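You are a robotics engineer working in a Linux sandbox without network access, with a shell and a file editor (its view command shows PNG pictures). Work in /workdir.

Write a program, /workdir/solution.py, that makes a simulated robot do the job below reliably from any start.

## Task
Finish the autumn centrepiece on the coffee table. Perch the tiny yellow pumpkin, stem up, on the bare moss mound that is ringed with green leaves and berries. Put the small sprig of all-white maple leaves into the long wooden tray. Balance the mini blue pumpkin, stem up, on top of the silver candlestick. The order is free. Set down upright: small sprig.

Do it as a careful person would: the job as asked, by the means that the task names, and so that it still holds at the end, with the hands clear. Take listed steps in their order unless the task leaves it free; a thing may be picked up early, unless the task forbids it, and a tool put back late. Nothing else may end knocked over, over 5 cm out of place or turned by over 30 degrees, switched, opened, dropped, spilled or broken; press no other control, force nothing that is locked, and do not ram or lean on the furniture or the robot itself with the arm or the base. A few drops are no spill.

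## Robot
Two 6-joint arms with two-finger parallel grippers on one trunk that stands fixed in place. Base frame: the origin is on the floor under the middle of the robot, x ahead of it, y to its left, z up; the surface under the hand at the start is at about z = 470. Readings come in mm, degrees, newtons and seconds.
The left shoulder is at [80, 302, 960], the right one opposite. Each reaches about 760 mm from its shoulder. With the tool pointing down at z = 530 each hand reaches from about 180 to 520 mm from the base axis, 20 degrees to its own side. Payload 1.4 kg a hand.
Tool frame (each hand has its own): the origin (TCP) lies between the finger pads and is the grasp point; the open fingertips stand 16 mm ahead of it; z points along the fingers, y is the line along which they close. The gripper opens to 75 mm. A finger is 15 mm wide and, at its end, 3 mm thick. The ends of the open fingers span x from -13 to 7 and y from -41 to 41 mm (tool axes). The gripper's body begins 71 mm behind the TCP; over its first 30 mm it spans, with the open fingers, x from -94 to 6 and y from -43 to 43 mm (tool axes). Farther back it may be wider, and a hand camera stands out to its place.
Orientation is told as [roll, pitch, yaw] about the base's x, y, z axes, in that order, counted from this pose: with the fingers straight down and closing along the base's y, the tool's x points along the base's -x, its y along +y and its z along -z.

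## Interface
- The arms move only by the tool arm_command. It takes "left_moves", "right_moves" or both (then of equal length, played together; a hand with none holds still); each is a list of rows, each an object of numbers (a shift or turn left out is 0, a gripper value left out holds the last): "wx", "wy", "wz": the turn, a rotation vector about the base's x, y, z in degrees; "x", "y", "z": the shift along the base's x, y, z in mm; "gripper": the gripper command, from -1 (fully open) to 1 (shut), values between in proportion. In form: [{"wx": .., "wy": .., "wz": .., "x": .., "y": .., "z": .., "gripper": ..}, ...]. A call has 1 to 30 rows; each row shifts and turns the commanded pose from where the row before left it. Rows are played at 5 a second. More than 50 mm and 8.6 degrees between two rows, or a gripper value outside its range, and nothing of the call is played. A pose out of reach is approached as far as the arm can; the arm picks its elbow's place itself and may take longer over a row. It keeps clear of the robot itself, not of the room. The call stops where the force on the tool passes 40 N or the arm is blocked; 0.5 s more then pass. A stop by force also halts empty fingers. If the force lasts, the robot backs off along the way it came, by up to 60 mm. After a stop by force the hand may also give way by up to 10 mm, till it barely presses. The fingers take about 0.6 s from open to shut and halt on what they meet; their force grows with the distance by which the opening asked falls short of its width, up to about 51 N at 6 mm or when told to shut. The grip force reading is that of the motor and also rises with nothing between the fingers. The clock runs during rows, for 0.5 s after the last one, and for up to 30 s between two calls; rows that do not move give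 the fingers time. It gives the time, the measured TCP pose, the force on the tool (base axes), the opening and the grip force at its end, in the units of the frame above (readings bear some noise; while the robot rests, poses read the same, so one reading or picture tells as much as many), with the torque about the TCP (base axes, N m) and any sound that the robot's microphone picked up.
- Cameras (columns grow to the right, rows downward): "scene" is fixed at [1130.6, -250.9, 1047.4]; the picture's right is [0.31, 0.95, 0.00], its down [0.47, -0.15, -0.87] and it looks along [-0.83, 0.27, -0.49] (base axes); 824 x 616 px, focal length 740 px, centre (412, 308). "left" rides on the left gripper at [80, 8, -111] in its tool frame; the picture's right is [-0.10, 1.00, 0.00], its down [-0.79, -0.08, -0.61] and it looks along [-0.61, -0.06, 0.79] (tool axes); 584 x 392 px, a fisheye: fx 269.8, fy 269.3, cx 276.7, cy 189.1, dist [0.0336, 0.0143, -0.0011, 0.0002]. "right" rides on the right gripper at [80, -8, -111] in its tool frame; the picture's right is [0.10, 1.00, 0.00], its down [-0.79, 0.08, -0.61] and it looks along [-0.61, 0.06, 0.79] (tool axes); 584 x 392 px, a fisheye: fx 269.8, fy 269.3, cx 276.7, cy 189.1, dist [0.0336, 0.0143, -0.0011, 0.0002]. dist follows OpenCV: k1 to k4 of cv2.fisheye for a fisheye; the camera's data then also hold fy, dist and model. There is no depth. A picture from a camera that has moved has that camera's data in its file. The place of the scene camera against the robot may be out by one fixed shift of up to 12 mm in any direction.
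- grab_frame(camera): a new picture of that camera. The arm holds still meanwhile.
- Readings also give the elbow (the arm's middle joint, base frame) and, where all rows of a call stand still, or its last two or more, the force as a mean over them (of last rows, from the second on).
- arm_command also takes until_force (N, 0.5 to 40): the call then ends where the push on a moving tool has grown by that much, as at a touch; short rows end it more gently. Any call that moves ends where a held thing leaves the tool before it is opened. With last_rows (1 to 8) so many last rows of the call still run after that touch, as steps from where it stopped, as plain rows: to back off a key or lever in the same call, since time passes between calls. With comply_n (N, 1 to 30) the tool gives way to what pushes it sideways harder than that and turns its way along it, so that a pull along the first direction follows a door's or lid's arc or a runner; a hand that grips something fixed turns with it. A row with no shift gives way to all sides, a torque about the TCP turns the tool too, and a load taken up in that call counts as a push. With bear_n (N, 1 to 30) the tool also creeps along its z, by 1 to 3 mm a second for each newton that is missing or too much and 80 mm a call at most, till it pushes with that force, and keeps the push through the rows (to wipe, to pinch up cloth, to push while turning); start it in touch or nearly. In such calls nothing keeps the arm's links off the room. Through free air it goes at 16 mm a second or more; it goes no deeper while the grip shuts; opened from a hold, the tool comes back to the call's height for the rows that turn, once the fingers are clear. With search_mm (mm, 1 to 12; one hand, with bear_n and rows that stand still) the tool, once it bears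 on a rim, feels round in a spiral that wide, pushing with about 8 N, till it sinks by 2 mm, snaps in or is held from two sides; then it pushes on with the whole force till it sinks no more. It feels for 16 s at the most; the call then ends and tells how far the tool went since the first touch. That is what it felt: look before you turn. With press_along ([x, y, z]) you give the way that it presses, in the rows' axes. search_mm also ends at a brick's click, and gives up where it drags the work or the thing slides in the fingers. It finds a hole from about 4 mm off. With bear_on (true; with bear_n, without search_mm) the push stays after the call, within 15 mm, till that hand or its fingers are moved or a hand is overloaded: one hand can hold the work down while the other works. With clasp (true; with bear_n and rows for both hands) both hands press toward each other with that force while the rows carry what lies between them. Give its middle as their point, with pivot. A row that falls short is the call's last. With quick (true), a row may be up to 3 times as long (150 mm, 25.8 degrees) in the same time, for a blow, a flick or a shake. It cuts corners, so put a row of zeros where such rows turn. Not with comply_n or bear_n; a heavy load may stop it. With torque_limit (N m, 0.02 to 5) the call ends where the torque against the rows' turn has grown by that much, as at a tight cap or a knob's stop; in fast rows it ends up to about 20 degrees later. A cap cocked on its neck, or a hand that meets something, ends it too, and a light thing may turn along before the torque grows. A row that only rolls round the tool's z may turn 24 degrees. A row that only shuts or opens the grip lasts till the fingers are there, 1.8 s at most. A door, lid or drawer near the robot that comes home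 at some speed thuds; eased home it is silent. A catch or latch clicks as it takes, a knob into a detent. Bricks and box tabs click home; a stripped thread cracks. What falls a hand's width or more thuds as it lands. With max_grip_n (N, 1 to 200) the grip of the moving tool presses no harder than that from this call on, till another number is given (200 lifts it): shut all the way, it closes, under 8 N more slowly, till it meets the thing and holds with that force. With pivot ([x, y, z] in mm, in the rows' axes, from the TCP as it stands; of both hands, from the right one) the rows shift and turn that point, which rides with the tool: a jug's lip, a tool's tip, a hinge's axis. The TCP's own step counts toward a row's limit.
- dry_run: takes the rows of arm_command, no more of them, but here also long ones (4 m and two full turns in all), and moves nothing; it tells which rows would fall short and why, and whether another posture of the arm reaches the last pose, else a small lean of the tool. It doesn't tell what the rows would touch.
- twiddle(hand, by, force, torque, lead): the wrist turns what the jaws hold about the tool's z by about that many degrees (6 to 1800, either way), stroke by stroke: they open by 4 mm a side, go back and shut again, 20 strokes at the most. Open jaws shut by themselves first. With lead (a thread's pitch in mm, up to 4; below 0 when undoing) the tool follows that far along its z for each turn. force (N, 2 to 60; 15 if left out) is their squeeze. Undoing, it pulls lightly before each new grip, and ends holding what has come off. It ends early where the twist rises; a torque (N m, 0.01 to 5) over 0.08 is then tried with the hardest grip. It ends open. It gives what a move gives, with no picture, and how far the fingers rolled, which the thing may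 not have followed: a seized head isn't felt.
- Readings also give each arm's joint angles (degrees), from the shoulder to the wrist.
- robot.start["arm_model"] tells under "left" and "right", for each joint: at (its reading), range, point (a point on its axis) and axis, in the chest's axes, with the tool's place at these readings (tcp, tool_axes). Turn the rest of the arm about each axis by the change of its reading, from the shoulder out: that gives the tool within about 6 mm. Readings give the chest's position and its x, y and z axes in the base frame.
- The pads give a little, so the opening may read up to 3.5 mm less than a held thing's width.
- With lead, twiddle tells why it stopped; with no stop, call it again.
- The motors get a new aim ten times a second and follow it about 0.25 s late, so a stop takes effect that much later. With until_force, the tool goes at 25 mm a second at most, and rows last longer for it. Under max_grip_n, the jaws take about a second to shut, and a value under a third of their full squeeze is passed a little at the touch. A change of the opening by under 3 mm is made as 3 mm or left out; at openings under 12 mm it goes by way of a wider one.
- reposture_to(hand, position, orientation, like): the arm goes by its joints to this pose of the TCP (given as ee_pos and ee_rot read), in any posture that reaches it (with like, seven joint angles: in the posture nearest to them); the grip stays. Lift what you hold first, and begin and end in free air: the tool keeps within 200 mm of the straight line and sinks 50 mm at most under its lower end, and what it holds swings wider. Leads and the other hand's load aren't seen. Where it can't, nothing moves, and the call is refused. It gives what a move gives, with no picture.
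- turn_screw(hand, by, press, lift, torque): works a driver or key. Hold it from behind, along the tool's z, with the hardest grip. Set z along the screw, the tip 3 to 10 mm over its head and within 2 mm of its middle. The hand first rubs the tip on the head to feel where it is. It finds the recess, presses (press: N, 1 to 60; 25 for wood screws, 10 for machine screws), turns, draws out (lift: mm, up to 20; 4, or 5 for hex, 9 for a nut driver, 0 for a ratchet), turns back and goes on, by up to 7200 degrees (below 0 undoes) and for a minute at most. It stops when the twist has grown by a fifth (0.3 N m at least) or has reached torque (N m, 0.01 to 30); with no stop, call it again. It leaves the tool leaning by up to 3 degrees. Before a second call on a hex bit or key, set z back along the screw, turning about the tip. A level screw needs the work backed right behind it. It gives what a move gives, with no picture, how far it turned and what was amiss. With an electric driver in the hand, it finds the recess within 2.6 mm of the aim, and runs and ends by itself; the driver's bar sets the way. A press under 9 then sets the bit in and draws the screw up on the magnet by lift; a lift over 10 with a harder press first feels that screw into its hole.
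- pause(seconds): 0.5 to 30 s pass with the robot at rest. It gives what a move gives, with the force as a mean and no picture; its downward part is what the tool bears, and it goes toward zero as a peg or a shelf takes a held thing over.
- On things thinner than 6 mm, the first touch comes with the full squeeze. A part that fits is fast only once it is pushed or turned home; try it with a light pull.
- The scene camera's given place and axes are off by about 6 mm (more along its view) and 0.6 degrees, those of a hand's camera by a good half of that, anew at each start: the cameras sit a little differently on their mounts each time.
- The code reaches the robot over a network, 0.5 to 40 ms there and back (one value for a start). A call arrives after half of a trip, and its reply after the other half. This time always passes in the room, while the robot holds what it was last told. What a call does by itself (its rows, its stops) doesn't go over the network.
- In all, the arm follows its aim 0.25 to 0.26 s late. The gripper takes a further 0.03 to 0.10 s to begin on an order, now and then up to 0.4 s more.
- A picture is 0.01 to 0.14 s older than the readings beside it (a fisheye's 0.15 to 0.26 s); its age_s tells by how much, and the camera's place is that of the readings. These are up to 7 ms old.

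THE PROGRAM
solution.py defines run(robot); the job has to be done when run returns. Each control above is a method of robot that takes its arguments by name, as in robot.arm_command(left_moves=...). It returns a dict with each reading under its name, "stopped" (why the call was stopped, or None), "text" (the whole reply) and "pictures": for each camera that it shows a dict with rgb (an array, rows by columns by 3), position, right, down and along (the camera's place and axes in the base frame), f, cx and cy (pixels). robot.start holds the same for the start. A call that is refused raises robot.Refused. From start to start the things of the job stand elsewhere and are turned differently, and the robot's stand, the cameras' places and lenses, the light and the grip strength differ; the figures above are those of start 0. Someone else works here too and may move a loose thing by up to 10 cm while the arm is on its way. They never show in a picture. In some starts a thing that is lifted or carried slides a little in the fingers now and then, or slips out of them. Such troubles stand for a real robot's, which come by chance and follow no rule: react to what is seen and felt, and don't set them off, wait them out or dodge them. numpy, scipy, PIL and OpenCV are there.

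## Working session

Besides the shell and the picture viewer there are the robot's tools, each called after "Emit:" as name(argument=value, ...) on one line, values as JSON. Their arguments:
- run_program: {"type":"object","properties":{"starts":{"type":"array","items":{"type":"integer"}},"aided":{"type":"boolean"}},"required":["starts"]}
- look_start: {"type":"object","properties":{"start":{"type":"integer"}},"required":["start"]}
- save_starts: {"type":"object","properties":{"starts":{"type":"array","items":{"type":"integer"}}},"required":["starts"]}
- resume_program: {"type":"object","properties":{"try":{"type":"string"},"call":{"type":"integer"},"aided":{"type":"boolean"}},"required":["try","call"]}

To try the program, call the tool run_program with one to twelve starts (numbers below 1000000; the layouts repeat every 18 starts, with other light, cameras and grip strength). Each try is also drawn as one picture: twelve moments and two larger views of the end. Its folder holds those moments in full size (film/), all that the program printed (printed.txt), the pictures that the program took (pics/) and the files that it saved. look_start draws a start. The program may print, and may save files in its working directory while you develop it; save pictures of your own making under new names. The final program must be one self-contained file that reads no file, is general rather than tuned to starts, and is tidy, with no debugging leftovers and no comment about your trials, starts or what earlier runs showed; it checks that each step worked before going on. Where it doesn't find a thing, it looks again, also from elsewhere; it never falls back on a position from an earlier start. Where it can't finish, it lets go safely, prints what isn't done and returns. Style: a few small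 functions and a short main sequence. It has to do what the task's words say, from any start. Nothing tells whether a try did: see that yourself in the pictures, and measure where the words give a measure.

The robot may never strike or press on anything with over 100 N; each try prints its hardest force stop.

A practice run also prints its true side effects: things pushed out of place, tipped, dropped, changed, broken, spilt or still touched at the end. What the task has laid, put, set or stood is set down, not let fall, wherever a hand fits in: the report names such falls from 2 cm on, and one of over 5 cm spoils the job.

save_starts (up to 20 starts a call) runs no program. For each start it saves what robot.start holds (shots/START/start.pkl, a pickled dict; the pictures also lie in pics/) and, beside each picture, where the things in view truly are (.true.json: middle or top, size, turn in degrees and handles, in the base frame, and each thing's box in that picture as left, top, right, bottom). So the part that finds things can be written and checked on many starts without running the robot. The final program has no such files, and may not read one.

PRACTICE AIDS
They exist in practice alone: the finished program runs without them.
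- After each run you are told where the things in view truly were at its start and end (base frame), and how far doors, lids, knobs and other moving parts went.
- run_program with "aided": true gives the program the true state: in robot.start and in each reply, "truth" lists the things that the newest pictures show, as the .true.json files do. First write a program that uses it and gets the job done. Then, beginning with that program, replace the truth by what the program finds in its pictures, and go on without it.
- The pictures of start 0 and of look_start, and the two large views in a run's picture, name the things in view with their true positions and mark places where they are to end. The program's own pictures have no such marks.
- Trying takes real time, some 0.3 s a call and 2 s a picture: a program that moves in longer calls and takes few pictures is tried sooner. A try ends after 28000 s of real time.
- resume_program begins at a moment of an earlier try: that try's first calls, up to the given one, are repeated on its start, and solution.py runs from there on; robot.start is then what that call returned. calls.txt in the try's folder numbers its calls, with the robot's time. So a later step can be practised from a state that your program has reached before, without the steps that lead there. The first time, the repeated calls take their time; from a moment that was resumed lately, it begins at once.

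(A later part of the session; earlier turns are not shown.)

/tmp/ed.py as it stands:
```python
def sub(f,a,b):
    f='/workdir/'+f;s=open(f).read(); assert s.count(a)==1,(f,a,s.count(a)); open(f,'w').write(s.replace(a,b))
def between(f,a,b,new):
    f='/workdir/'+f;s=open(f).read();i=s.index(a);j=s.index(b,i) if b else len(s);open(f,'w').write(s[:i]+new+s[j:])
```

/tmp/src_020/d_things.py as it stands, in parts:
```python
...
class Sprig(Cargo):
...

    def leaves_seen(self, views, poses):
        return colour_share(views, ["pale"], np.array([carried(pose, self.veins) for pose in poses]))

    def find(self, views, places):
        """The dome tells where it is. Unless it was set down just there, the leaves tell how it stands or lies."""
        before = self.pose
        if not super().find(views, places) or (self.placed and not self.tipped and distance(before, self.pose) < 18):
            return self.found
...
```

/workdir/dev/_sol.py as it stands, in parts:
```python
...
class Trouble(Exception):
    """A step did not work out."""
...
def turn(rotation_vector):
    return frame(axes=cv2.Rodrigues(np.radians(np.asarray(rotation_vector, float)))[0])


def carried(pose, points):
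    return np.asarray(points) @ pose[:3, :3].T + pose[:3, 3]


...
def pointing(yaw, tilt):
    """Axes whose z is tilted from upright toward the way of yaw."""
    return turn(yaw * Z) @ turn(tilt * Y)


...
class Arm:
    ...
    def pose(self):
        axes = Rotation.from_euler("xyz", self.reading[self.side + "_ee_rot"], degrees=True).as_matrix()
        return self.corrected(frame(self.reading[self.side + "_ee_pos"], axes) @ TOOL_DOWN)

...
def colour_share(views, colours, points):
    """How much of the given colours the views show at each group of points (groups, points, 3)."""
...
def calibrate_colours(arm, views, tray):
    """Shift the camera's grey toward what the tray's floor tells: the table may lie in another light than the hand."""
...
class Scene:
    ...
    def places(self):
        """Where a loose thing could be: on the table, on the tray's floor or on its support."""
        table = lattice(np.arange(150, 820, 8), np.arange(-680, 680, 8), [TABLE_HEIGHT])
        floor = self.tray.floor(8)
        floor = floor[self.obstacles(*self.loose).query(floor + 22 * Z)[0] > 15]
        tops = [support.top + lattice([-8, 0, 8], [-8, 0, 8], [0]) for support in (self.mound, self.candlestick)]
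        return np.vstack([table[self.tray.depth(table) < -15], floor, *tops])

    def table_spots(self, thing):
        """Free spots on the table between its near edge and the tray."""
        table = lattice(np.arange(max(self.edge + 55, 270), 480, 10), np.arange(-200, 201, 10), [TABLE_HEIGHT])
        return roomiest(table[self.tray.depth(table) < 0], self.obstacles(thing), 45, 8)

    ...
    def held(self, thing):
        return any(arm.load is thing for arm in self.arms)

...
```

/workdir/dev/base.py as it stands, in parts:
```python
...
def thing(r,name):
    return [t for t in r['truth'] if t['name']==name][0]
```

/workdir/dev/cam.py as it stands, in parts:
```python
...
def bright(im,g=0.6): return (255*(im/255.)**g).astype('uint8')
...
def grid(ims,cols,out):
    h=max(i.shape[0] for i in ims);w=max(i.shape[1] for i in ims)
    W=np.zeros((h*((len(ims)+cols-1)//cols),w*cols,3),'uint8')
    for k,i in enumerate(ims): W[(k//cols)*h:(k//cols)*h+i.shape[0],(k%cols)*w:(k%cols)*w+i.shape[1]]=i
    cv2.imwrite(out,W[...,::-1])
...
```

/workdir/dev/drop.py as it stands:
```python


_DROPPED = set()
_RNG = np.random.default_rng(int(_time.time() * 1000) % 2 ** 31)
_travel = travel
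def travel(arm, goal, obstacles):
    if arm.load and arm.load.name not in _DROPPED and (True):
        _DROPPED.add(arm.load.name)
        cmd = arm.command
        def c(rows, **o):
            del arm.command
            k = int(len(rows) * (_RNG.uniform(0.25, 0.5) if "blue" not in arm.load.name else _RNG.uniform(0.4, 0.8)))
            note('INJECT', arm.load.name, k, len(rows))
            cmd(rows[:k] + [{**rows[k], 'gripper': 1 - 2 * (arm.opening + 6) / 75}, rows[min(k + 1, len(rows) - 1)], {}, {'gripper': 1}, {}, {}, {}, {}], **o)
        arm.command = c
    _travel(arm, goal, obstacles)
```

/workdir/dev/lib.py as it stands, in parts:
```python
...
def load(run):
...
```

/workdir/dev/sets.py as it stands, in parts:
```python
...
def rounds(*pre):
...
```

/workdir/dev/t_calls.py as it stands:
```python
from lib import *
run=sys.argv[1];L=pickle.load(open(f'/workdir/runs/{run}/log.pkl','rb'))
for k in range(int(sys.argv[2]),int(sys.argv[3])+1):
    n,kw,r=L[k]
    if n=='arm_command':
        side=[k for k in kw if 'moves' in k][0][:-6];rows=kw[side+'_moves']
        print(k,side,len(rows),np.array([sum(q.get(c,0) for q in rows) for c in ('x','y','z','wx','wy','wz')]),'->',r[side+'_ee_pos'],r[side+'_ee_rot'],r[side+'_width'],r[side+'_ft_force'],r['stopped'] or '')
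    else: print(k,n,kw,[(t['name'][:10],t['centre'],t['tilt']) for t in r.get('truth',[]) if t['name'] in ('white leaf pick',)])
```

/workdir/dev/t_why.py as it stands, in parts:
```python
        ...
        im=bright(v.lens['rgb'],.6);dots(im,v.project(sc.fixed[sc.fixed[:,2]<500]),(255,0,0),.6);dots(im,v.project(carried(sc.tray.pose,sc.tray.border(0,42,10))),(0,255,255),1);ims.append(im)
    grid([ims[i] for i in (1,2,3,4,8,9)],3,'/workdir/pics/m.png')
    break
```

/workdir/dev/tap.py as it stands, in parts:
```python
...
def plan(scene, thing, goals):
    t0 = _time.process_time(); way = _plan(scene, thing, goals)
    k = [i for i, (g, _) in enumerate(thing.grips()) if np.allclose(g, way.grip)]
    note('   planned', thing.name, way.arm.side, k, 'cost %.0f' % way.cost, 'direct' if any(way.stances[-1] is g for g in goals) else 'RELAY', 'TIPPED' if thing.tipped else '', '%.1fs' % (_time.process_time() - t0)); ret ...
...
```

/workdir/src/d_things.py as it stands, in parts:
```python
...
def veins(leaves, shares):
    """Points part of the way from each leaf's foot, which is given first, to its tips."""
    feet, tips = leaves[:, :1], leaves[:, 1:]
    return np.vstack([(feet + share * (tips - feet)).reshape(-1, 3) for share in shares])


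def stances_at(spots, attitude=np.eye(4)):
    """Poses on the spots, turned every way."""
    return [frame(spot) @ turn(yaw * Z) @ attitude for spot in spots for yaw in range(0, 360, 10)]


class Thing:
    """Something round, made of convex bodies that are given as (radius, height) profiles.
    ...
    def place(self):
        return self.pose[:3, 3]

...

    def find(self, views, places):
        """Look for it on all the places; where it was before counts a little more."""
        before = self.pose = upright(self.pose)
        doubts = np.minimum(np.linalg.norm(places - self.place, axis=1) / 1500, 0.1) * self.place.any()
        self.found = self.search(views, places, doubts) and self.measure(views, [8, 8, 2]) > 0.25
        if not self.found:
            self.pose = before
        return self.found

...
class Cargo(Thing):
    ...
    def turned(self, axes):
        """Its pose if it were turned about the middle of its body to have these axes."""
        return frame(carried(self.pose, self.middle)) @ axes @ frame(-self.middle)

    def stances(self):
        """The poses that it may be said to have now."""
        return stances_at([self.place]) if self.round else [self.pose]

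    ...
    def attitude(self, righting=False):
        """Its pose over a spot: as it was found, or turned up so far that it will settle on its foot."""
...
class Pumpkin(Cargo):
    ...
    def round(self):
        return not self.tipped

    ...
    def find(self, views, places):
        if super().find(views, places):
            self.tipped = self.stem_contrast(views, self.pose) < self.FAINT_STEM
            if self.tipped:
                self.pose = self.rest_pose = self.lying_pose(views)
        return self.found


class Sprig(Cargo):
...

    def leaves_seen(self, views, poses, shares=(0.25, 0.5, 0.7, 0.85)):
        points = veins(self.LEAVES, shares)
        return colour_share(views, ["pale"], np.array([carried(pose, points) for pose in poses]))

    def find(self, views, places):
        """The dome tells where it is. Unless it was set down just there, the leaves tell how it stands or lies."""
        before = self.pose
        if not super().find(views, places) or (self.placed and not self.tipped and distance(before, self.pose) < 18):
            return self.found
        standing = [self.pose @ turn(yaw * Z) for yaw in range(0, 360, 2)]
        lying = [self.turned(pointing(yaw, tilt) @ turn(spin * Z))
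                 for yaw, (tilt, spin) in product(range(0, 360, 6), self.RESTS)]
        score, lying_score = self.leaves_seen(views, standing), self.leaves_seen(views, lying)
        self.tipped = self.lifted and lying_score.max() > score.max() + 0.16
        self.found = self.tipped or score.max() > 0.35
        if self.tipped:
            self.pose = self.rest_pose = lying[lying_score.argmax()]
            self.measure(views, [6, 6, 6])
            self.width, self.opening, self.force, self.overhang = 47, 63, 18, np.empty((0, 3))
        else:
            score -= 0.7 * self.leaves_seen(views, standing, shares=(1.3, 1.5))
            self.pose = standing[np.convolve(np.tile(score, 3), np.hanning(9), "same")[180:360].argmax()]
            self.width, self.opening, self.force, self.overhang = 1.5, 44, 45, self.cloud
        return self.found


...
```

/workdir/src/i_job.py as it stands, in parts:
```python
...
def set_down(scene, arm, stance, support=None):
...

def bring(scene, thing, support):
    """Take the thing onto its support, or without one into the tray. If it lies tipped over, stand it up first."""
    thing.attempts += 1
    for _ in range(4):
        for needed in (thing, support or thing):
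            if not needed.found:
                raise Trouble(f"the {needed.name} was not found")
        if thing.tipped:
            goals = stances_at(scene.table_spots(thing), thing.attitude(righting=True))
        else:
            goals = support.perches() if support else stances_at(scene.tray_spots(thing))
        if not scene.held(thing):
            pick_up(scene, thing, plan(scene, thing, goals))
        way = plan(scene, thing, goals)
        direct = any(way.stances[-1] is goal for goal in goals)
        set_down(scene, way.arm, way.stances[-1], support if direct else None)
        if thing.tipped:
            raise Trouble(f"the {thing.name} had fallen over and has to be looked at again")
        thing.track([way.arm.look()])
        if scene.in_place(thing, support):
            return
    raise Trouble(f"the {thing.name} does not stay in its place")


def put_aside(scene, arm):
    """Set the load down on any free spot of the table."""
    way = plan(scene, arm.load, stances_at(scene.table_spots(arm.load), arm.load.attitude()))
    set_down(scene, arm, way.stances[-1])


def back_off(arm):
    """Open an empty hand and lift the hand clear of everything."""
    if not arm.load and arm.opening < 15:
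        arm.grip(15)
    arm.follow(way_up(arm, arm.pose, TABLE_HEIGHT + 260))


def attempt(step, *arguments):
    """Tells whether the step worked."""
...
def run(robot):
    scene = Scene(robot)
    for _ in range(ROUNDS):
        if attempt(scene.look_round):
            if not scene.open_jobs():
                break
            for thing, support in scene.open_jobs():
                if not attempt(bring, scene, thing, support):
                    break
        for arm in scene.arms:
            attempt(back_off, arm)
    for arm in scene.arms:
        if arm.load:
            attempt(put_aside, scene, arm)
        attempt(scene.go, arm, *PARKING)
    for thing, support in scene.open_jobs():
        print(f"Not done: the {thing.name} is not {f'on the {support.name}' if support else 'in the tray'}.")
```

View /workdir/runs/027_start2035/film.png

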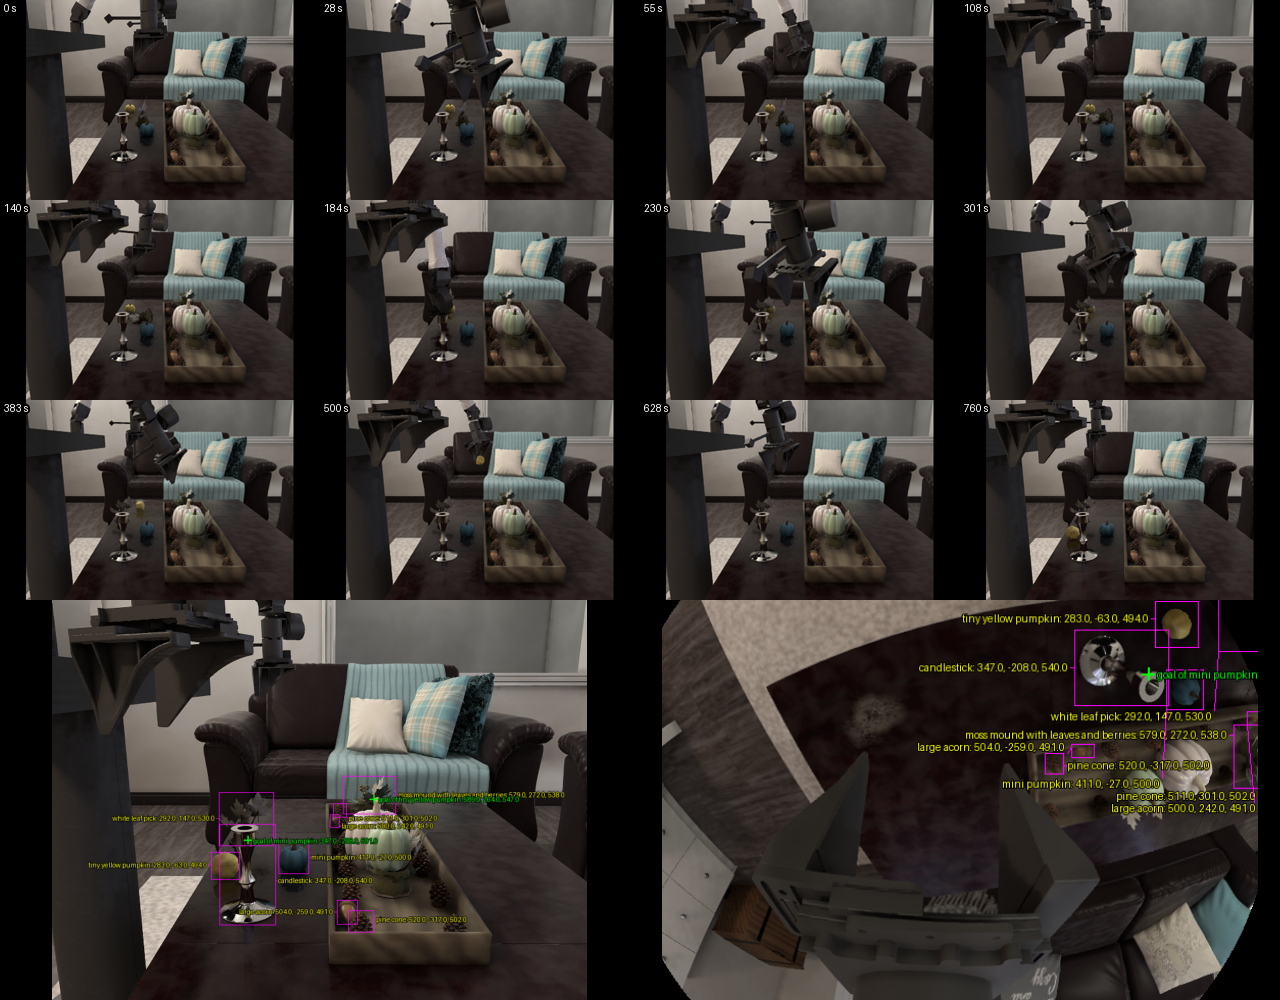

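```bash
cd /workdir/dev; cat mkset.py sets.py; ls; ls -la /tmp/*.pkl | head -30
```

```text
from lib import *
# mkset.py RUN... : replay look rounds offline; cache calibrated views per round as small records
for run in [r for r in sorted(os.listdir('/workdir/runs')) if any(r.startswith(a) for a in sys.argv[1:])]:
    if os.path.exists(f'/tmp/set_{run}.pkl'): continue
    L=pickle.load(open(f'/workdir/runs/{run}/log.pkl','rb'));N=open(f'/workdir/runs/{run}/notes.txt').read().split('\n')
    ks=[int(l.split()[0]) for l in N if '> understand' in l]
    sc=Scene(Fake(L[0][2]));A={a.side:a for a in sc.arms};rounds=[]
    for j,k in enumerate(ks[:4]):
        fr=[i for i in range(k+1) if L[i][0]=='grab_frame'][-12:];V=[];T={};W=[]
        for i in fr:
            c=L[i][1]['camera'];A[c].reading=[x for n,_,x in L[:i] if n!='grab_frame'][-1]
            V.append(View(A[c],L[i][2]['pictures'][c]));T.update({t['name']:t for t in L[i][2].get('truth',[])});W.append((c,L[i][2]['pictures'][c],A[c].opening))
        if j==0: sc.understand(V)
        rounds.append((k,W,T))
    pickle.dump((sc,rounds),open(f'/tmp/set_{run}.pkl','wb'));print(run,len(rounds),flush=True)
from lib import *
NM={'blue pumpkin':'mini pumpkin','yellow pumpkin':'tiny yellow pumpkin','candlestick':'candlestick','moss mound':'moss mound with leaves and berries','white sprig':'white leaf pick'}
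def rounds(*pre):
    for f in sorted(glob.glob('/tmp/set_*.pkl')):
        run=f[9:-4]
        if not any(run.startswith(a) for a in pre): continue
        old,R=pickle.load(open(f,'rb'));sc=Scene(old.arms[0].robot)
        for a,b in zip(sc.arms,old.arms): a.joint_errors,a.mount_error=b.joint_errors,b.mount_error
        sc.tray.pose,sc.fixed=old.tray.pose,old.fixed
        for a,b in zip((*sc.loose,sc.mound),(*old.loose,old.mound)): a.pose,a.found=b.pose,b.found
        A={a.side:a for a in sc.arms}
        for k,W,T in R:
            V=[]
            for c,p,w in W: A[c].reading={c+'_width':w};V.append(View(A[c],p))
            if sc.edge is None: sc.edge=table_edge(V)
            yield run,k,sc,V,T
_sol.py
a1.py
a2.py
a3.py
a4.py
a5.py
a6.py
a7.py
a8.py
base.py
cam.py
carve.py
colors.pkl
colors.py
colors2.py
drop.py
errfit.py
errs.pkl
ex1.py
ex2.py
ex3.py
ex4.py
firsts.py
kin.py
lib.py
list.py
mk.sh
mkset.py
mont.py
moundviews.pkl
obs.pkl
obs8.pkl
p_step.py
p_survey.py
sets.py
show.py
show2.py
skew.py
sprigviews.pkl
t.py
t_all.py
t_cal.py
t_cal2.py
t_cal3.py
t_calls.py
t_col.py
t_col2.py
t_det.py
t_drop.py
t_end.py
t_err.py
t_fing.py
t_first.py
t_glob.py
t_grey.py
t_hand.py
t_hand2.py
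t_lag.py
t_lie.py
t_log.sh
t_map.py
t_mound.py
t_mound2.py
t_moves.py
t_obs.py
t_obs3.py
t_outl.py
t_plan.py
t_play.py
t_play2.py
t_reach.py
t_reach2.py
t_rel.py
t_rim.py
t_rim2.py
t_seen.py
t_shape.py
t_skew.py
t_slide.py
t_slide2.py
t_sp.py
t_sprig1.py
t_sprig2.py
t_sprigway.py
t_stem0.py
t_stem1.py
t_sup.py
t_table.py
t_td.py
t_td2.py
t_td3.py
t_tip0.py
t_tip1.py
t_tip2.py
t_tray.py
t_trk.py
t_truth.py
t_why.py
t_why2.py
t_wood.py
t_wood2.py
t_wood3.py
t_x.py
t_yaw.py
tap.py
truepose.py
-rw-r--r-- 1 agent agent    526694 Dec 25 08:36 /tmp/c1.pkl
-rw-r--r-- 1 agent agent    522909 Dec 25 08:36 /tmp/c2.pkl
-rw-r--r-- 1 agent agent    408078 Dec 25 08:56 /tmp/calls.pkl
-rw-r--r-- 1 agent agent       264 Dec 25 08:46 /tmp/cams.pkl
-rw-r--r-- 1 agent agent  11150620 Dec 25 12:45 /tmp/first_015_start54.pkl
-rw-r--r-- 1 agent agent  11150571 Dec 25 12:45 /tmp/first_015_start57.pkl
-rw-r--r-- 1 agent agent  11150567 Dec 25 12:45 /tmp/first_015_start63.pkl
-rw-r--r-- 1 agent agent  11150575 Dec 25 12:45 /tmp/first_015_start64.pkl
-rw-r--r-- 1 agent agent  11150635 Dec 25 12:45 /tmp/first_015_start65.pkl
-rw-r--r-- 1 agent agent  11150578 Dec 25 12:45 /tmp/first_015_start67.pkl
-rw-r--r-- 1 agent agent  11150572 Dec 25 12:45 /tmp/first_015_start68.pkl
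-rw-r--r-- 1 agent agent  11150635 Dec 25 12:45 /tmp/first_015_start69.pkl
-rw-r--r-- 1 agent agent  11150607 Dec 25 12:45 /tmp/first_015_start70.pkl
-rw-r--r-- 1 agent agent  11149983 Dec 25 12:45 /tmp/first_015_start71.pkl
-rw-r--r-- 1 agent agent  11150625 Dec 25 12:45 /tmp/first_016_start73.pkl
-rw-r--r-- 1 agent agent  11150598 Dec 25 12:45 /tmp/first_016_start74.pkl
-rw-r--r-- 1 agent agent  11150606 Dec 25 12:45 /tmp/first_016_start76.pkl
-rw-r--r-- 1 agent agent  11150632 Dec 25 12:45 /tmp/first_016_start78.pkl
-rw-r--r-- 1 agent agent  11150628 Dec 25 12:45 /tmp/first_016_start79.pkl
-rw-r--r-- 1 agent agent  11150599 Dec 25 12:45 /tmp/first_016_start84.pkl
-rw-r--r-- 1 agent agent  11148510 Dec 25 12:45 /tmp/first_017_start10100.pkl
-rw-r--r-- 1 agent agent  11148509 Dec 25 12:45 /tmp/first_017_start1091.pkl
-rw-r--r-- 1 agent agent  11148506 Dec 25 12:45 /tmp/first_017_start11101.pkl
-rw-r--r-- 1 agent agent  11148512 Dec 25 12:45 /tmp/first_017_start12102.pkl
-rw-r--r-- 1 agent agent  11148504 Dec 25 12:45 /tmp/first_017_start2092.pkl
-rw-r--r-- 1 agent agent  11148503 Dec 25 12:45 /tmp/first_017_start3093.pkl
-rw-r--r-- 1 agent agent  11148511 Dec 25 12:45 /tmp/first_017_start4094.pkl
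-rw-r--r-- 1 agent agent  11148496 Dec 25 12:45 /tmp/first_017_start5095.pkl
-rw-r--r-- 1 agent agent  11148508 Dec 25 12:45 /tmp/first_017_start6096.pkl
-rw-r--r-- 1 agent agent  11148510 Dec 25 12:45 /tmp/first_017_start7097.pkl
```

```bash
cd /workdir; grep -v "tray \[" runs/027_start2036/notes.txt | grep -v "candlestick True\|mound True\|blue pumpkin True\|off by [5-9]\.\|back_off" | cut -c1-170 | sed -n 3,70p
```

```text
26    yellow pumpkin True [451.  229.4 469.4] 0.89
26    planned white sprig left [6] cost 6 direct  1.5s
26 > pick_up white sprig
29   track white sprig [353.3 -70.2 471.5] moved [-1.3  1.   1. ] m 0.75 err [-9.3 -2.3  1.5] tilt 0 w 44.0
31   track white sprig [354.4 -69.8 470.7] moved [ 1.1  0.4 -0.8] m 0.81 err [-8.2 -2.   0.7] tilt 0 w 44.0
33   track white sprig [354.  -69.9 471.4] moved [-0.4 -0.1  0.7] m 0.81 err [-8.7 -2.1  1.4] tilt 0 w 44.0
35   track white sprig [354.5 -70.9 470.7] moved [ 0.5 -1.  -0.7] m 0.76 err [-8.2 -3.1  0.7] tilt 0 w 44.0
39    planned white sprig left [] cost 1 direct  0.3s
39 > set_down left
39 INJECT white sprig 8 24
40 SOUND ['heard: thud']
40    off by 151.7 {} 23
40 TROUBLE set_down the white sprig slipped out of the fingers
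42    off by 11.2 {} 5
70 > understand
70    white sprig True [393.8 -39.7 508. ] 0.70 TIPPED [ 90. 105.]
70    yellow pumpkin True [452.  229.1 469.9] 0.81
70    planned white sprig left [11] cost 9 direct TIPPED 0.8s
70 > pick_up white sprig
73   track white sprig [394.1 -40.6 506.6] moved [ 0.3 -1.  -1.3] m 0.70 err [ -9.8 -63.9  62.6] tilt 102 w 62.8
75   track white sprig [393.9 -45.  505.8] moved [-0.2 -4.3 -0.9] m 0.66 err [-10.1 -68.3  61.8] tilt 102 w 62.8
77   track white sprig [394.  -46.7 505.5] moved [ 0.1 -1.7 -0.2] m 0.67 err [ -9.9 -70.   61.5] tilt 102 w 62.8
78    off by 13.0 {'tolerance': 12} 3
78 TROUBLE pick_up the left arm did not get where it was sent
79    off by 14.6 {} 12
106 > understand
106    white sprig True [392.9 -40.9 507.9] 0.72 TIPPED [ 84. 105.]
106    yellow pumpkin True [450.6 229.4 468.7] 0.92
106    planned white sprig left [11] cost 11 direct TIPPED 0.7s
106 > pick_up white sprig
109   track white sprig [393.9 -43.6 506.4] moved [ 0.9 -2.7 -1.5] m 0.72 err [-14.  -65.3  62.4] tilt 102 w 62.8
111   track white sprig [393.6 -46.2 505.6] moved [-0.3 -2.7 -0.8] m 0.70 err [-14.3 -68.   61.6] tilt 102 w 62.8
113   track white sprig [393.2 -49.2 505.5] moved [-0.4 -3.  -0.1] m 0.65 err [-14.7 -71.   61.5] tilt 102 w 62.8
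115   track white sprig [392.8 -49.5 505.3] moved [-0.4 -0.3 -0.2] m 0.45 err [-12.1 -69.4  61.3] tilt 102 w 62.8
118    planned white sprig left [] cost 1 direct TIPPED 0.2s
118 > set_down left
126 > touch_down left
134   sank [-10.7   7.  -14.    1.2   1.8  -0. ] foot [278.9 197.5 479.4] [1.3, -0.3, -3.7] [-32.1  99.9  49.8  48.7   7.8  11.7]
165 > understand
165    white sprig False [278.9 197.5 479.4] 0.45 TIPPED [0. 0.]
165    yellow pumpkin True [453.5 231.1 469.3] 0.74
165    planned yellow pumpkin left [4] cost 10 direct  0.3s
165 > pick_up yellow pumpkin
168   track yellow pumpkin [453.5 231.1 469.3] moved [0. 0. 0.] m 0.00 err [-2.5 -4.9 -0.7] tilt 0 w 66.0
168 TROUBLE pick_up the yellow pumpkin is not where it should be
196 > understand
196    white sprig False [278.9 197.5 479.4] 0.45 TIPPED [0. 0.]
196    yellow pumpkin True [452.8 229.1 470.5] 0.76
196    planned yellow pumpkin left [5] cost 12 direct  0.3s
196 > pick_up yellow pumpkin
199   track yellow pumpkin [452.8 229.1 470.5] moved [0. 0. 0.] m 0.00 err [-3.2 -6.9  0.5] tilt 0 w 66.0
199 TROUBLE pick_up the yellow pumpkin is not where it should be
227 > understand
227    white sprig False [278.9 197.5 479.4] 0.45 TIPPED [0. 0.]
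227    yellow pumpkin True [452.6 230.8 469.3] 0.69
227    planned yellow pumpkin left [6] cost 15 direct  0.3s
227 > pick_up yellow pumpkin
230   track yellow pumpkin [452.6 230.8 469.3] moved [0. 0. 0.] m 0.00 err [-3.4 -5.2 -0.7] tilt 0 w 66.0
230 TROUBLE pick_up the yellow pumpkin is not where it should be
258 > understand
258    white sprig False [278.9 197.5 479.4] 0.45 TIPPED [0. 0.]
258    yellow pumpkin True [453.8 231.9 468.8] 0.74
258    planned blue pumpkin right [2] cost 1 direct  0.6s
258 > pick_up blue pumpkin
262   track blue pumpkin [ 412.9 -179.6  469.8] moved [0.8 1.3 0.7] m 0.93 err [-9.1 -2.6 -0.2] tilt 0 w 72.0
264   track blue pumpkin [ 414.3 -180.   469.1] moved [ 1.4 -0.3 -0.7] m 0.75 err [-7.7 -3.  -0.9] tilt 0 w 72.0
266   track blue pumpkin [ 414.3 -180.2  468.9] moved [ 0.  -0.3 -0.2] m 0.72 err [-7.7 -3.2 -1.1] tilt 0 w 72.0
268   track blue pumpkin [ 414.  -180.6  469.3] moved [-0.3 -0.4  0.4] m 0.68 err [-8.  -3.6 -0.7] tilt 0 w 72.0
```

```bash
cd /workdir/dev; cat > t_fr.py <<'E'
from lib import *
run=sys.argv[1];L=pickle.load(open(f'/workdir/runs/{run}/log.pkl','rb'));ims=[]
for k in range(int(sys.argv[2]),int(sys.argv[3])+1):
    if L[k][0]=='grab_frame':
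        im=bright(list(L[k][2]['pictures'].values())[0]['rgb'],.6);cv2.putText(im,str(k),(5,20),0,.6,(255,255,0));ims.append(im)
if len(sys.argv)>4: ims=[ims[int(i)] for i in sys.argv[4].split(',')]
grid(ims,3,'/workdir/pics/m.png')
E
python t_fr.py 027_start2036 114 156 0,2,4,-1,-2,5; python t_calls.py 027_start2036 132 140; python mkset.py 027
```

```text
132 left 2 [-1.2  0.7 -3.8 -0.   0.1  0.1] -> [282.2, 205.5, 511.4] [0.8, 36.0, -47.4] 37.6 [-2.7, 0.7, 5.1] 
133 left 2 [ 1.  -1.  -3.3 -0.3 -0.3  0.1] -> [282.4, 205.2, 511.1] [0.7, 36.4, -47.4] 37.6 [-2.2, 1.0, 5.9] 
134 left 1 [0.  0.  9.5 0.  0.  0. ] -> [276.6, 209.1, 511.8] [0.5, 36.7, -47.5] 37.6 [1.3, -0.3, -3.7] 
135 left 2 [0 0 0 0 0 0] -> [274.9, 209.7, 511.3] [0.6, 36.6, -47.5] 51.6 [2.2, -0.9, -2.5] 
136 left 12 [ 34.3 -36.   63.5  -0.5  -1.1  -0. ] -> [310.5, 177.0, 570.7] [1.2, 35.5, -47.3] 52.0 [2.1, 0.6, -2.6] 
137 left 2 [0 0 0 0 0 0] -> [312.1, 175.3, 572.1] [1.6, 35.3, -46.8] 62.8 [0.8, -0.5, -1.7] 
138 left 11 [ -2.8   1.9 167.4   0.2   0.3  -0. ] -> [311.5, 175.5, 738.0] [1.6, 35.0, -47.0] 62.8 [3.2, -1.0, -3.6] 
139 right 2 [0. 0. 0. 0. 0. 0.] -> [298.1, -483.0, 802.3] [-1.3, -0.9, -20.2] 75.0 [0.8, -1.1, -1.7] 
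140 left 28 [-27.  313.2  66.3  -7.6 -30.7  66.3] -> [282.7, 485.3, 807.2] [1.6, 1.7, 19.1] 62.8 [2.6, 0.0, -1.5] 
027_start2032 4
027_start2034 4
027_start2035 4
027_start2036 4
```

View /workdir/pics/m.png

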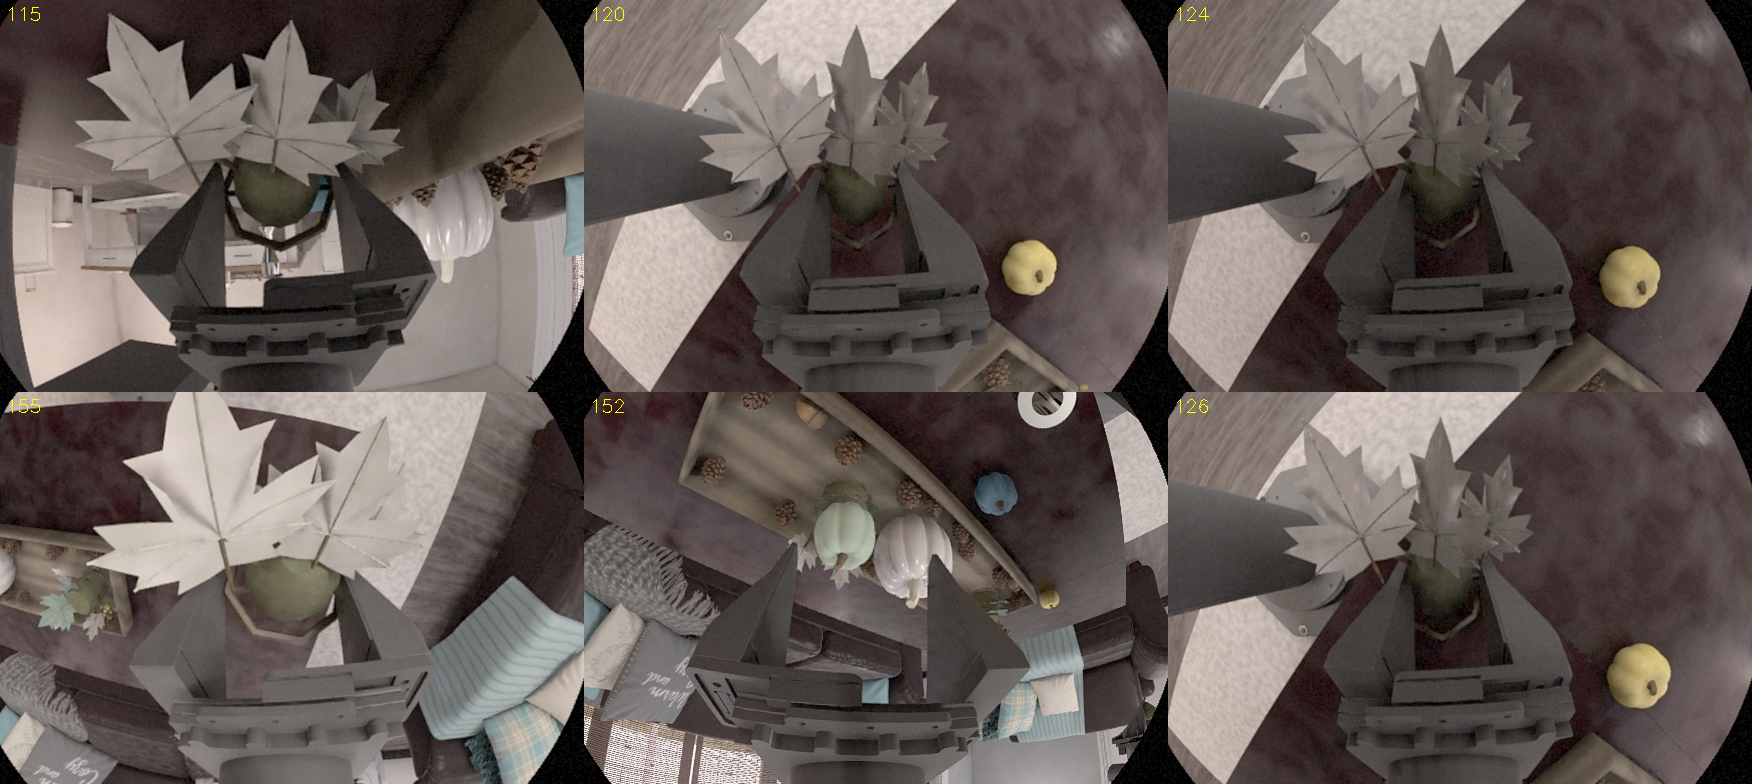

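```bash
cd /workdir; PYTHONPATH=/tmp python - <<'E'
from ed import *
sub('src/i_job.py','''        direct = any(way.stances[-1] is goal for goal in goals)
        set_down(scene, way.arm, way.stances[-1], support if direct else None)''','''        arrives = not thing.tipped and any(way.stances[-1] is goal for goal in goals)
        set_down(scene, way.arm, way.stances[-1], support if arrives else None)''')
E
cd dev; sed -i 's/ks\[:4\]/ks[:6]/' mkset.py; rm /tmp/set_027_start2035.pkl; python mkset.py 027; ls /tmp/set_* | wc -l
cat > t_sp2.py <<'E'
from sets import *
out=[]
for run,k,sc,V,T in rounds('0'):
    t=T.get('white leaf pick')
    if not t: continue
    for a in sc.arms: 
        own=[v for v in V if v.arm is a]
        if not hasattr(a,'done'): calibrate_colours(a,own,sc.tray);a.done=1
    s=sc.sprig
    if not Thing.find(s,V,sc.places()): continue
    if np.linalg.norm(s.place[:2]-t['centre'][:2])>70: continue
    standing=[s.pose@turn(y*Z) for y in range(0,360,2)]
    lying=[s.turned(pointing(y,tl)@turn(sp*Z)) for y,(tl,sp) in product(range(0,360,6),s.RESTS)]
    a,b=s.leaves_seen(V,standing),s.leaves_seen(V,lying)
    ao,bo=s.leaves_seen(V,standing,(1.3,1.5)),s.leaves_seen(V,lying,(1.3,1.5))
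    out.append((run,k,t['tilt'],s.place.copy(),a,b,ao,bo))
pickle.dump(out,open('/tmp/sp2.pkl','wb'));print(len(out))
E
time python t_sp2.py
```

```text
027_start2035 6
34
81
real	3m2.252s
user	2m59.945s
sys	0m1.273s
```

```bash
cd /workdir/dev; cat > t_x.py <<'E'
import pickle,numpy as np
O=pickle.load(open('/tmp/sp2.pkl','rb'))
for w in (0,.3,.5,.7,1):
    d=np.array([((b-w*bo).max()-(a-w*ao).max(),t) for _,_,t,_,a,b,ao,bo in O])
    print(w,'upright',np.sort(d[d[:,1]<30,0])[-7:].round(2),'tipped',np.sort(d[d[:,1]>=30,0])[:7].round(2),(d[:,1]>=30).sum())
for r,k,t,p,a,b,ao,bo in O:
    if t>30 or b.max()-a.max()>0.05: print(r,k,t,p.round(),'%.2f %.2f  %.2f %.2f'%(a.max(),b.max(),(a-.7*ao).max(),(b-.7*bo).max()))
E
python t_x.py
```

```text
0 upright [0.06 0.06 0.07 0.15 0.17 0.18 0.22] tipped [0.15 0.21 0.26 0.4  0.43 0.49 0.56] 12
0.3 upright [0.03 0.04 0.05 0.05 0.05 0.05 0.05] tipped [0.13 0.16 0.22 0.34 0.42 0.51 0.53] 12
0.5 upright [-0.03 -0.02 -0.01  0.    0.03  0.04  0.04] tipped [0.12 0.12 0.2  0.3  0.41 0.5  0.51] 12
0.7 upright [-0.02 -0.01 -0.01  0.    0.01  0.03  0.03] tipped [0.07 0.1  0.17 0.26 0.41 0.48 0.48] 12
1 upright [-0.03 -0.02 -0.02 -0.01 -0.01  0.02  0.12] tipped [0.03 0.07 0.1  0.19 0.4  0.4  0.43] 12
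016_start73 68 0 [507. 105. 479.] 0.75 0.82  0.48 0.51
016_start84 70 107 [375. -19. 481.] 0.16 0.91  0.08 0.67
016_start84 98 107 [377. -20. 480.] 0.23 0.87  0.07 0.55
016_start84 126 107 [375. -19. 480.] 0.22 0.89  0.07 0.62
016_start84 207 107 [375. -20. 479.] 0.16 0.89  0.08 0.64
019_start120 26 0 [326.  39. 468.] 0.79 0.84  0.48 0.32
019_start120 133 0 [ 526. -308.  476.] 0.38 0.44  0.17 0.18
019_start120 232 0 [ 528. -307.  476.] 0.36 0.42  0.17 0.17
020_start113 72 68 [ 288. -143.  479.] 0.46 0.86  0.31 0.58
020_start113 114 68 [ 284. -164.  476.] 0.59 0.74  0.29 0.39
020_start113 145 68 [ 288. -140.  488.] 0.47 0.68  0.28 0.35
020_start121 69 61 [462. -32. 488.] 0.53 0.79  0.18 0.35
020_start121 128 107 [364. 106. 484.] 0.28 0.78  0.11 0.62
027_start2035 71 107 [391. 119. 481.] 0.25 0.91  0.12 0.68
027_start2035 129 0 [281. 145. 471.] 0.75 0.92  0.40 0.31
027_start2035 163 0 [281. 144. 472.] 0.71 0.89  0.41 0.31
027_start2035 207 0 [280. 143. 473.] 0.64 0.86  0.46 0.30
027_start2035 249 0 [281. 144. 470.] 0.76 0.91  0.41 0.30
027_start2036 70 102 [395. -21. 483.] 0.23 0.79  0.10 0.58
027_start2036 106 102 [395. -26. 485.] 0.31 0.74  0.12 0.53
```

```bash
cd /workdir/dev; cat > t_x.py <<'E'
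import pickle,numpy as np
O=pickle.load(open('/tmp/sp2.pkl','rb'))
def am(s): return 2*np.convolve(np.tile(s,3),np.hanning(9),'same')[180:360].argmax()
U=[o for o in O if o[2]<30]
print(np.sort([o[4].max() for o in U])[:10].round(2),np.sort([(o[4]-.5*o[6]).max() for o in U])[:10].round(2))
print(np.sort([abs((am(o[4]-.5*o[6])-am(o[4]-.7*o[6])+180)%360-180) for o in U])[-15:])
E
python t_x.py; cat t_yaw.py | head -30; cat firsts.py; cat t_all.py
```

```text
[0.36 0.38 0.42 0.47 0.5  0.51 0.53 0.57 0.59 0.59] [0.21 0.21 0.28 0.28 0.37 0.39 0.41 0.44 0.49 0.49]
[ 0  0  2  2  2  2  2  2  2  2  2 10 12 40 84]
from firsts import *
import re
np.set_printoptions(precision=2)
R=[]
for run,sc,V in firsts(*sys.argv[1:]):
    N=open(f'/workdir/runs/{run}/notes.txt').read()
    for a in sc.arms: calibrate_mount(a,[v for v in V if v.arm is a])
    for v in V: v.settle()
    for a in sc.arms: calibrate_colours(a,[v for v in V if v.arm is a],sc.tray)
    th=sc.sprig;m=re.search(th.name+r' (?:True )?\[([^\]]*)\]',N);th.pose=frame([float(x) for x in m[1].split()])
    st=[th.pose@turn(y*Z) for y in range(0,360,4)]
    def share(sh,col=['pale']): return colour_share(V,col,np.array([carried(p,veins(th.LEAVES,sh)) for p in st]))
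    a=share((.25,.5,.7,.85));o=share((1.3,));o2=share((1.5,));b=share((.6,.75,.9));t=1-share((.25,.5,.7,.85),TABLE_COLOURS)
    k0=a.argmax();row=[];s=''
    for sco in (a,b,a-.5*o,a-.5*o2,a-o,a-.5*(o+o2)):
        r=np.roll(sco,-k0);row.append(max(r[:4].max(),r[-4:].max())-r[10:-10].max());s+=' %.2f@%d'%(row[-1],4*(10+r[10:-10].argmax()))
    R.append(row)
    if min(row)<.1: print(run,th.place,k0*4,s,flush=True)
print(np.percentile(R,[0,5,25,50],axis=0))
from lib import *
def firsts(*pre):
    for f in sorted(glob.glob('/tmp/first_*.pkl')):
        run=f[11:-4]
        if pre and not any(a in run for a in pre): continue
        st,tp,je,P=pickle.load(open(f,'rb'));sc=Scene(Fake(st));A={a.side:a for a in sc.arms};sc.tray.pose=tp
        for a,e in zip(sc.arms,je): a.joint_errors=e
        yield run,sc,[View(A[c],p) for c,p in P]
def shade(v):
    rgb=v.lens['rgb'].astype(np.float32)*v.arm.grey.mean()/v.arm.grey
    r,g,b=cv2.split(np.log(cv2.GaussianBlur(rgb,(0,0),1.5)+6));return np.dstack([g-r,g-b,g-np.log(v.arm.grey.mean()+6)])
def at(V,pts):
    o=[]
    for v in V:
        px=v.project(pts);o.append(v.value(np.zeros(v.free.shape)+v.free,px)>0)
        s=shade(v);o[-1]=np.array([v.value(s[...,k],px) for k in range(3)]).T[o[-1]]
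    return np.vstack(o)
from firsts import *
import re
np.set_printoptions(precision=0)
part=int(sys.argv[1]);bias=np.float32(eval(sys.argv[2]));pre=sys.argv[3:]
F=[f for f in sorted(glob.glob('/tmp/first_*.pkl')) if not pre or any(a in f for a in pre)]
for f in F[part::2]:
    run=f[11:-4];st,tp,je,P=pickle.load(open(f,'rb'));sc=Scene(Fake(st));A={a.side:a for a in sc.arms}
    for a in sc.arms: a.grey*=bias
    V=[View(A[c],p) for c,p in P]
    N=open(f'/workdir/runs/{run}/notes.txt').read()
    try: sc.understand(V)
    except Trouble as e: print(run,e,flush=True);continue
    s=run[4:].ljust(11)+'tray %.0f'%distance(tp,sc.tray.pose)
    for t in (*sc.loose,sc.mound):
        m=re.search(t.name+r' True \[([^\]]*)\]',N);s+=' %s %s%s'%(t.name[:2],'%.0f'%np.linalg.norm(t.place-[float(x) for x in m[1].split()]) if t.found and m else 'MISS','TIP' if getattr(t,'tipped',0) else '')
    sp=sc.tray_spots(sc.sprig);low=sc.obstacles(sc.sprig).data;low=low[low[:,2]<550]
    print(s,'edge',sc.edge,'spots',cKDTree(low[:,:2]).query(np.array(sp).reshape(-1,3)[:,:2])[0],'n',len(sc.fixed),'stem %.2f %.2f'%tuple(t.stem_contrast(V,t.pose) for t in (sc.yellow,sc.blue)),flush=True)
```

```bash
cd /workdir/dev; cat > t_x.py <<'E'
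import pickle,numpy as np
O=pickle.load(open('/tmp/sp2.pkl','rb'))
def am(s): return 2*np.convolve(np.tile(s,3),np.hanning(9),'same')[180:360].argmax()
U=[o for o in O if o[2]<30]
w=.6
print(np.sort([(o[4]-w*o[6]).max() for o in U])[:10].round(2))
for o in U:
    y=[am(o[4]-w*o[6]) for w in (0,.5,.6,.7)]
    if max(abs((np.array(y)-y[-1]+180)%360-180))>8: print(o[:2],o[3].round(),y)
d=np.array([((b-w*bo).max()-(a-w*ao).max(),t) for _,_,t,_,a,b,ao,bo in O])
print(w,'upright',np.sort(d[d[:,1]<30,0])[-7:].round(2),'tipped',np.sort(d[d[:,1]>=30,0])[:7].round(2),(d[:,1]>=30).sum())
E
python t_x.py
```

```text
[0.19 0.19 0.24 0.26 0.35 0.36 0.39 0.41 0.45 0.45]
('016_start73', 68) [507. 105. 479.] [np.int64(58), np.int64(90), np.int64(90), np.int64(90)]
('016_start73', 215) [508. 108. 474.] [np.int64(60), np.int64(80), np.int64(80), np.int64(80)]
('016_start76', 239) [ 611. -337.  475.] [np.int64(154), np.int64(320), np.int64(320), np.int64(320)]
('016_start78', 221) [ 620. -372.  474.] [np.int64(172), np.int64(174), np.int64(214), np.int64(214)]
('019_start120', 133) [ 526. -308.  476.] [np.int64(290), np.int64(276), np.int64(192), np.int64(192)]
('019_start120', 161) [ 526. -308.  476.] [np.int64(88), np.int64(278), np.int64(278), np.int64(278)]
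('019_start120', 232) [ 528. -307.  476.] [np.int64(296), np.int64(198), np.int64(198), np.int64(198)]
('027_start2035', 129) [281. 145. 471.] [np.int64(272), np.int64(268), np.int64(258), np.int64(258)]
('027_start2035', 249) [281. 144. 470.] [np.int64(280), np.int64(270), np.int64(270), np.int64(258)]
0.6 upright [-0.03 -0.01 -0.    0.01  0.02  0.03  0.04] tipped [0.09 0.11 0.2  0.28 0.41 0.49 0.5 ] 12
```

```bash
cd /workdir; PYTHONPATH=/tmp python - <<'E'
from ed import *
between('src/d_things.py','    def leaves_seen(','    def find(self, views, places):\n        """The dome','''    def leaves_seen(self, views, poses):
        """How well each pose puts its leaves where the views are pale, with nothing pale just beyond their tips."""
        on_leaves, beyond = (colour_share(views, ["pale"], np.array([carried(pose, points) for pose in poses]))
                             for points in (veins(self.LEAVES, (0.25, 0.5, 0.7, 0.85)), veins(self.LEAVES, (1.3, 1.5))))
        return on_leaves - 0.6 * beyond

''')
sub('src/d_things.py','score.max() + 0.16','score.max() + 0.07')
sub('src/d_things.py','score.max() > 0.35','score.max() > 0.18')
sub('src/d_things.py','''            score -= 0.7 * self.leaves_seen(views, standing, shares=(1.3, 1.5))
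''','')
E
grep -n -A28 "def leaves_seen" src/d_things.py; awk 'length>120{print FILENAME": "FNR}' src/*.py
```

```text
229:    def leaves_seen(self, views, poses):
230-        """How well each pose puts its leaves where the views are pale, with nothing pale just beyond their tips."""
231-        on_leaves, beyond = (colour_share(views, ["pale"], np.array([carried(pose, points) for pose in poses]))
232-                             for points in (veins(self.LEAVES, (0.25, 0.5, 0.7, 0.85)), veins(self.LEAVES, (1.3, 1.5))))
233-        return on_leaves - 0.6 * beyond
234-
235-    def find(self, views, places):
236-        """The dome tells where it is. Unless it was set down just there, the leaves tell how it stands or lies."""
237-        before = self.pose
238-        if not super().find(views, places) or (self.placed and not self.tipped and distance(before, self.pose) < 18):
239-            return self.found
240-        standing = [self.pose @ turn(yaw * Z) for yaw in range(0, 360, 2)]
241-        lying = [self.turned(pointing(yaw, tilt) @ turn(spin * Z))
242-                 for yaw, (tilt, spin) in product(range(0, 360, 6), self.RESTS)]
243-        score, lying_score = self.leaves_seen(views, standing), self.leaves_seen(views, lying)
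244-        self.tipped = self.lifted and lying_score.max() > score.max() + 0.07
245-        self.found = self.tipped or score.max() > 0.18
246-        if self.tipped:
247-            self.pose = self.rest_pose = lying[lying_score.argmax()]
248-            self.measure(views, [6, 6, 6])
249-            self.width, self.opening, self.force, self.overhang = 47, 63, 18, np.empty((0, 3))
250-        else:
251-            self.pose = standing[np.convolve(np.tile(score, 3), np.hanning(9), "same")[180:360].argmax()]
252-            self.width, self.opening, self.force, self.overhang = 1.5, 44, 45, self.cloud
253-        return self.found
254-
255-
256-class Mound(Thing):
257-    """A flat top of moss in a ring of leaves and berries; its y points to the tray's near end."""
```

```bash
cd /workdir; PYTHONPATH=/tmp python - <<'E'
from ed import *
between('src/i_job.py','def put_aside(','def back_off(','')
sub('src/i_job.py','''def bring(scene, thing, support):
    """Take the thing onto its support, or without one into the tray. If it lies tipped over, stand it up first."""
    thing.attempts += 1
''','''def put_aside(scene, thing):
    """Set a held thing down on any free spot of the table."""
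    way = plan(scene, thing, stances_at(scene.table_spots(thing), thing.attitude()))
    set_down(scene, way.arm, way.stances[-1])


def bring(scene, thing, support):
    """Take the thing onto its support, or without one into the tray. If it lies tipped over, stand it up first."""
    thing.attempts += 1
    if scene.held(thing) and thing.attempts % 3 == 0:
        put_aside(scene, thing)
        raise Trouble(f"the {thing.name} has to be taken anew")
''')
sub('src/i_job.py','attempt(put_aside, scene, arm)','attempt(put_aside, scene, arm.load)')
E
sed -n 58,130p src/i_job.py; dev/mk.sh dev/tap.py dev/drop.py
```

```text
    arm.grip(arm.opening + thing.release)
    arm.move(backed(arm.pose, STANDOFF), step=7)
    arm.grip(thing.opening)


def put_aside(scene, thing):
    """Set a held thing down on any free spot of the table."""
    way = plan(scene, thing, stances_at(scene.table_spots(thing), thing.attitude()))
    set_down(scene, way.arm, way.stances[-1])


def bring(scene, thing, support):
    """Take the thing onto its support, or without one into the tray. If it lies tipped over, stand it up first."""
    thing.attempts += 1
    if scene.held(thing) and thing.attempts % 3 == 0:
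        put_aside(scene, thing)
        raise Trouble(f"the {thing.name} has to be taken anew")
    for _ in range(4):
        for needed in (thing, support or thing):
            if not needed.found:
                raise Trouble(f"the {needed.name} was not found")
        if thing.tipped:
            goals = stances_at(scene.table_spots(thing), thing.attitude(righting=True))
        else:
            goals = support.perches() if support else stances_at(scene.tray_spots(thing))
        if not scene.held(thing):
            pick_up(scene, thing, plan(scene, thing, goals))
        way = plan(scene, thing, goals)
        arrives = not thing.tipped and any(way.stances[-1] is goal for goal in goals)
        set_down(scene, way.arm, way.stances[-1], support if arrives else None)
        if thing.tipped:
            raise Trouble(f"the {thing.name} had fallen over and has to be looked at again")
        thing.track([way.arm.look()])
        if scene.in_place(thing, support):
            return
    raise Trouble(f"the {thing.name} does not stay in its place")


def back_off(arm):
    """Open an empty hand and lift the hand clear of everything."""
    if not arm.load and arm.opening < 15:
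        arm.grip(15)
    arm.follow(way_up(arm, arm.pose, TABLE_HEIGHT + 260))


def attempt(step, *arguments):
    """Tells whether the step worked."""
    try:
        step(*arguments)
    except Trouble as trouble:
        print(f"Trouble: {trouble}.")
        return False
    return True


def run(robot):
    scene = Scene(robot)
    for _ in range(ROUNDS):
        if attempt(scene.look_round):
            if not scene.open_jobs():
                break
            for thing, support in scene.open_jobs():
                if not attempt(bring, scene, thing, support):
                    break
        for arm in scene.arms:
            attempt(back_off, arm)
    for arm in scene.arms:
        if arm.load:
            attempt(put_aside, scene, arm.load)
        attempt(scene.go, arm, *PARKING)
    for thing, support in scene.open_jobs():
        print(f"Not done: the {thing.name} is not {f'on the {support.name}' if support else 'in the tray'}.")
```

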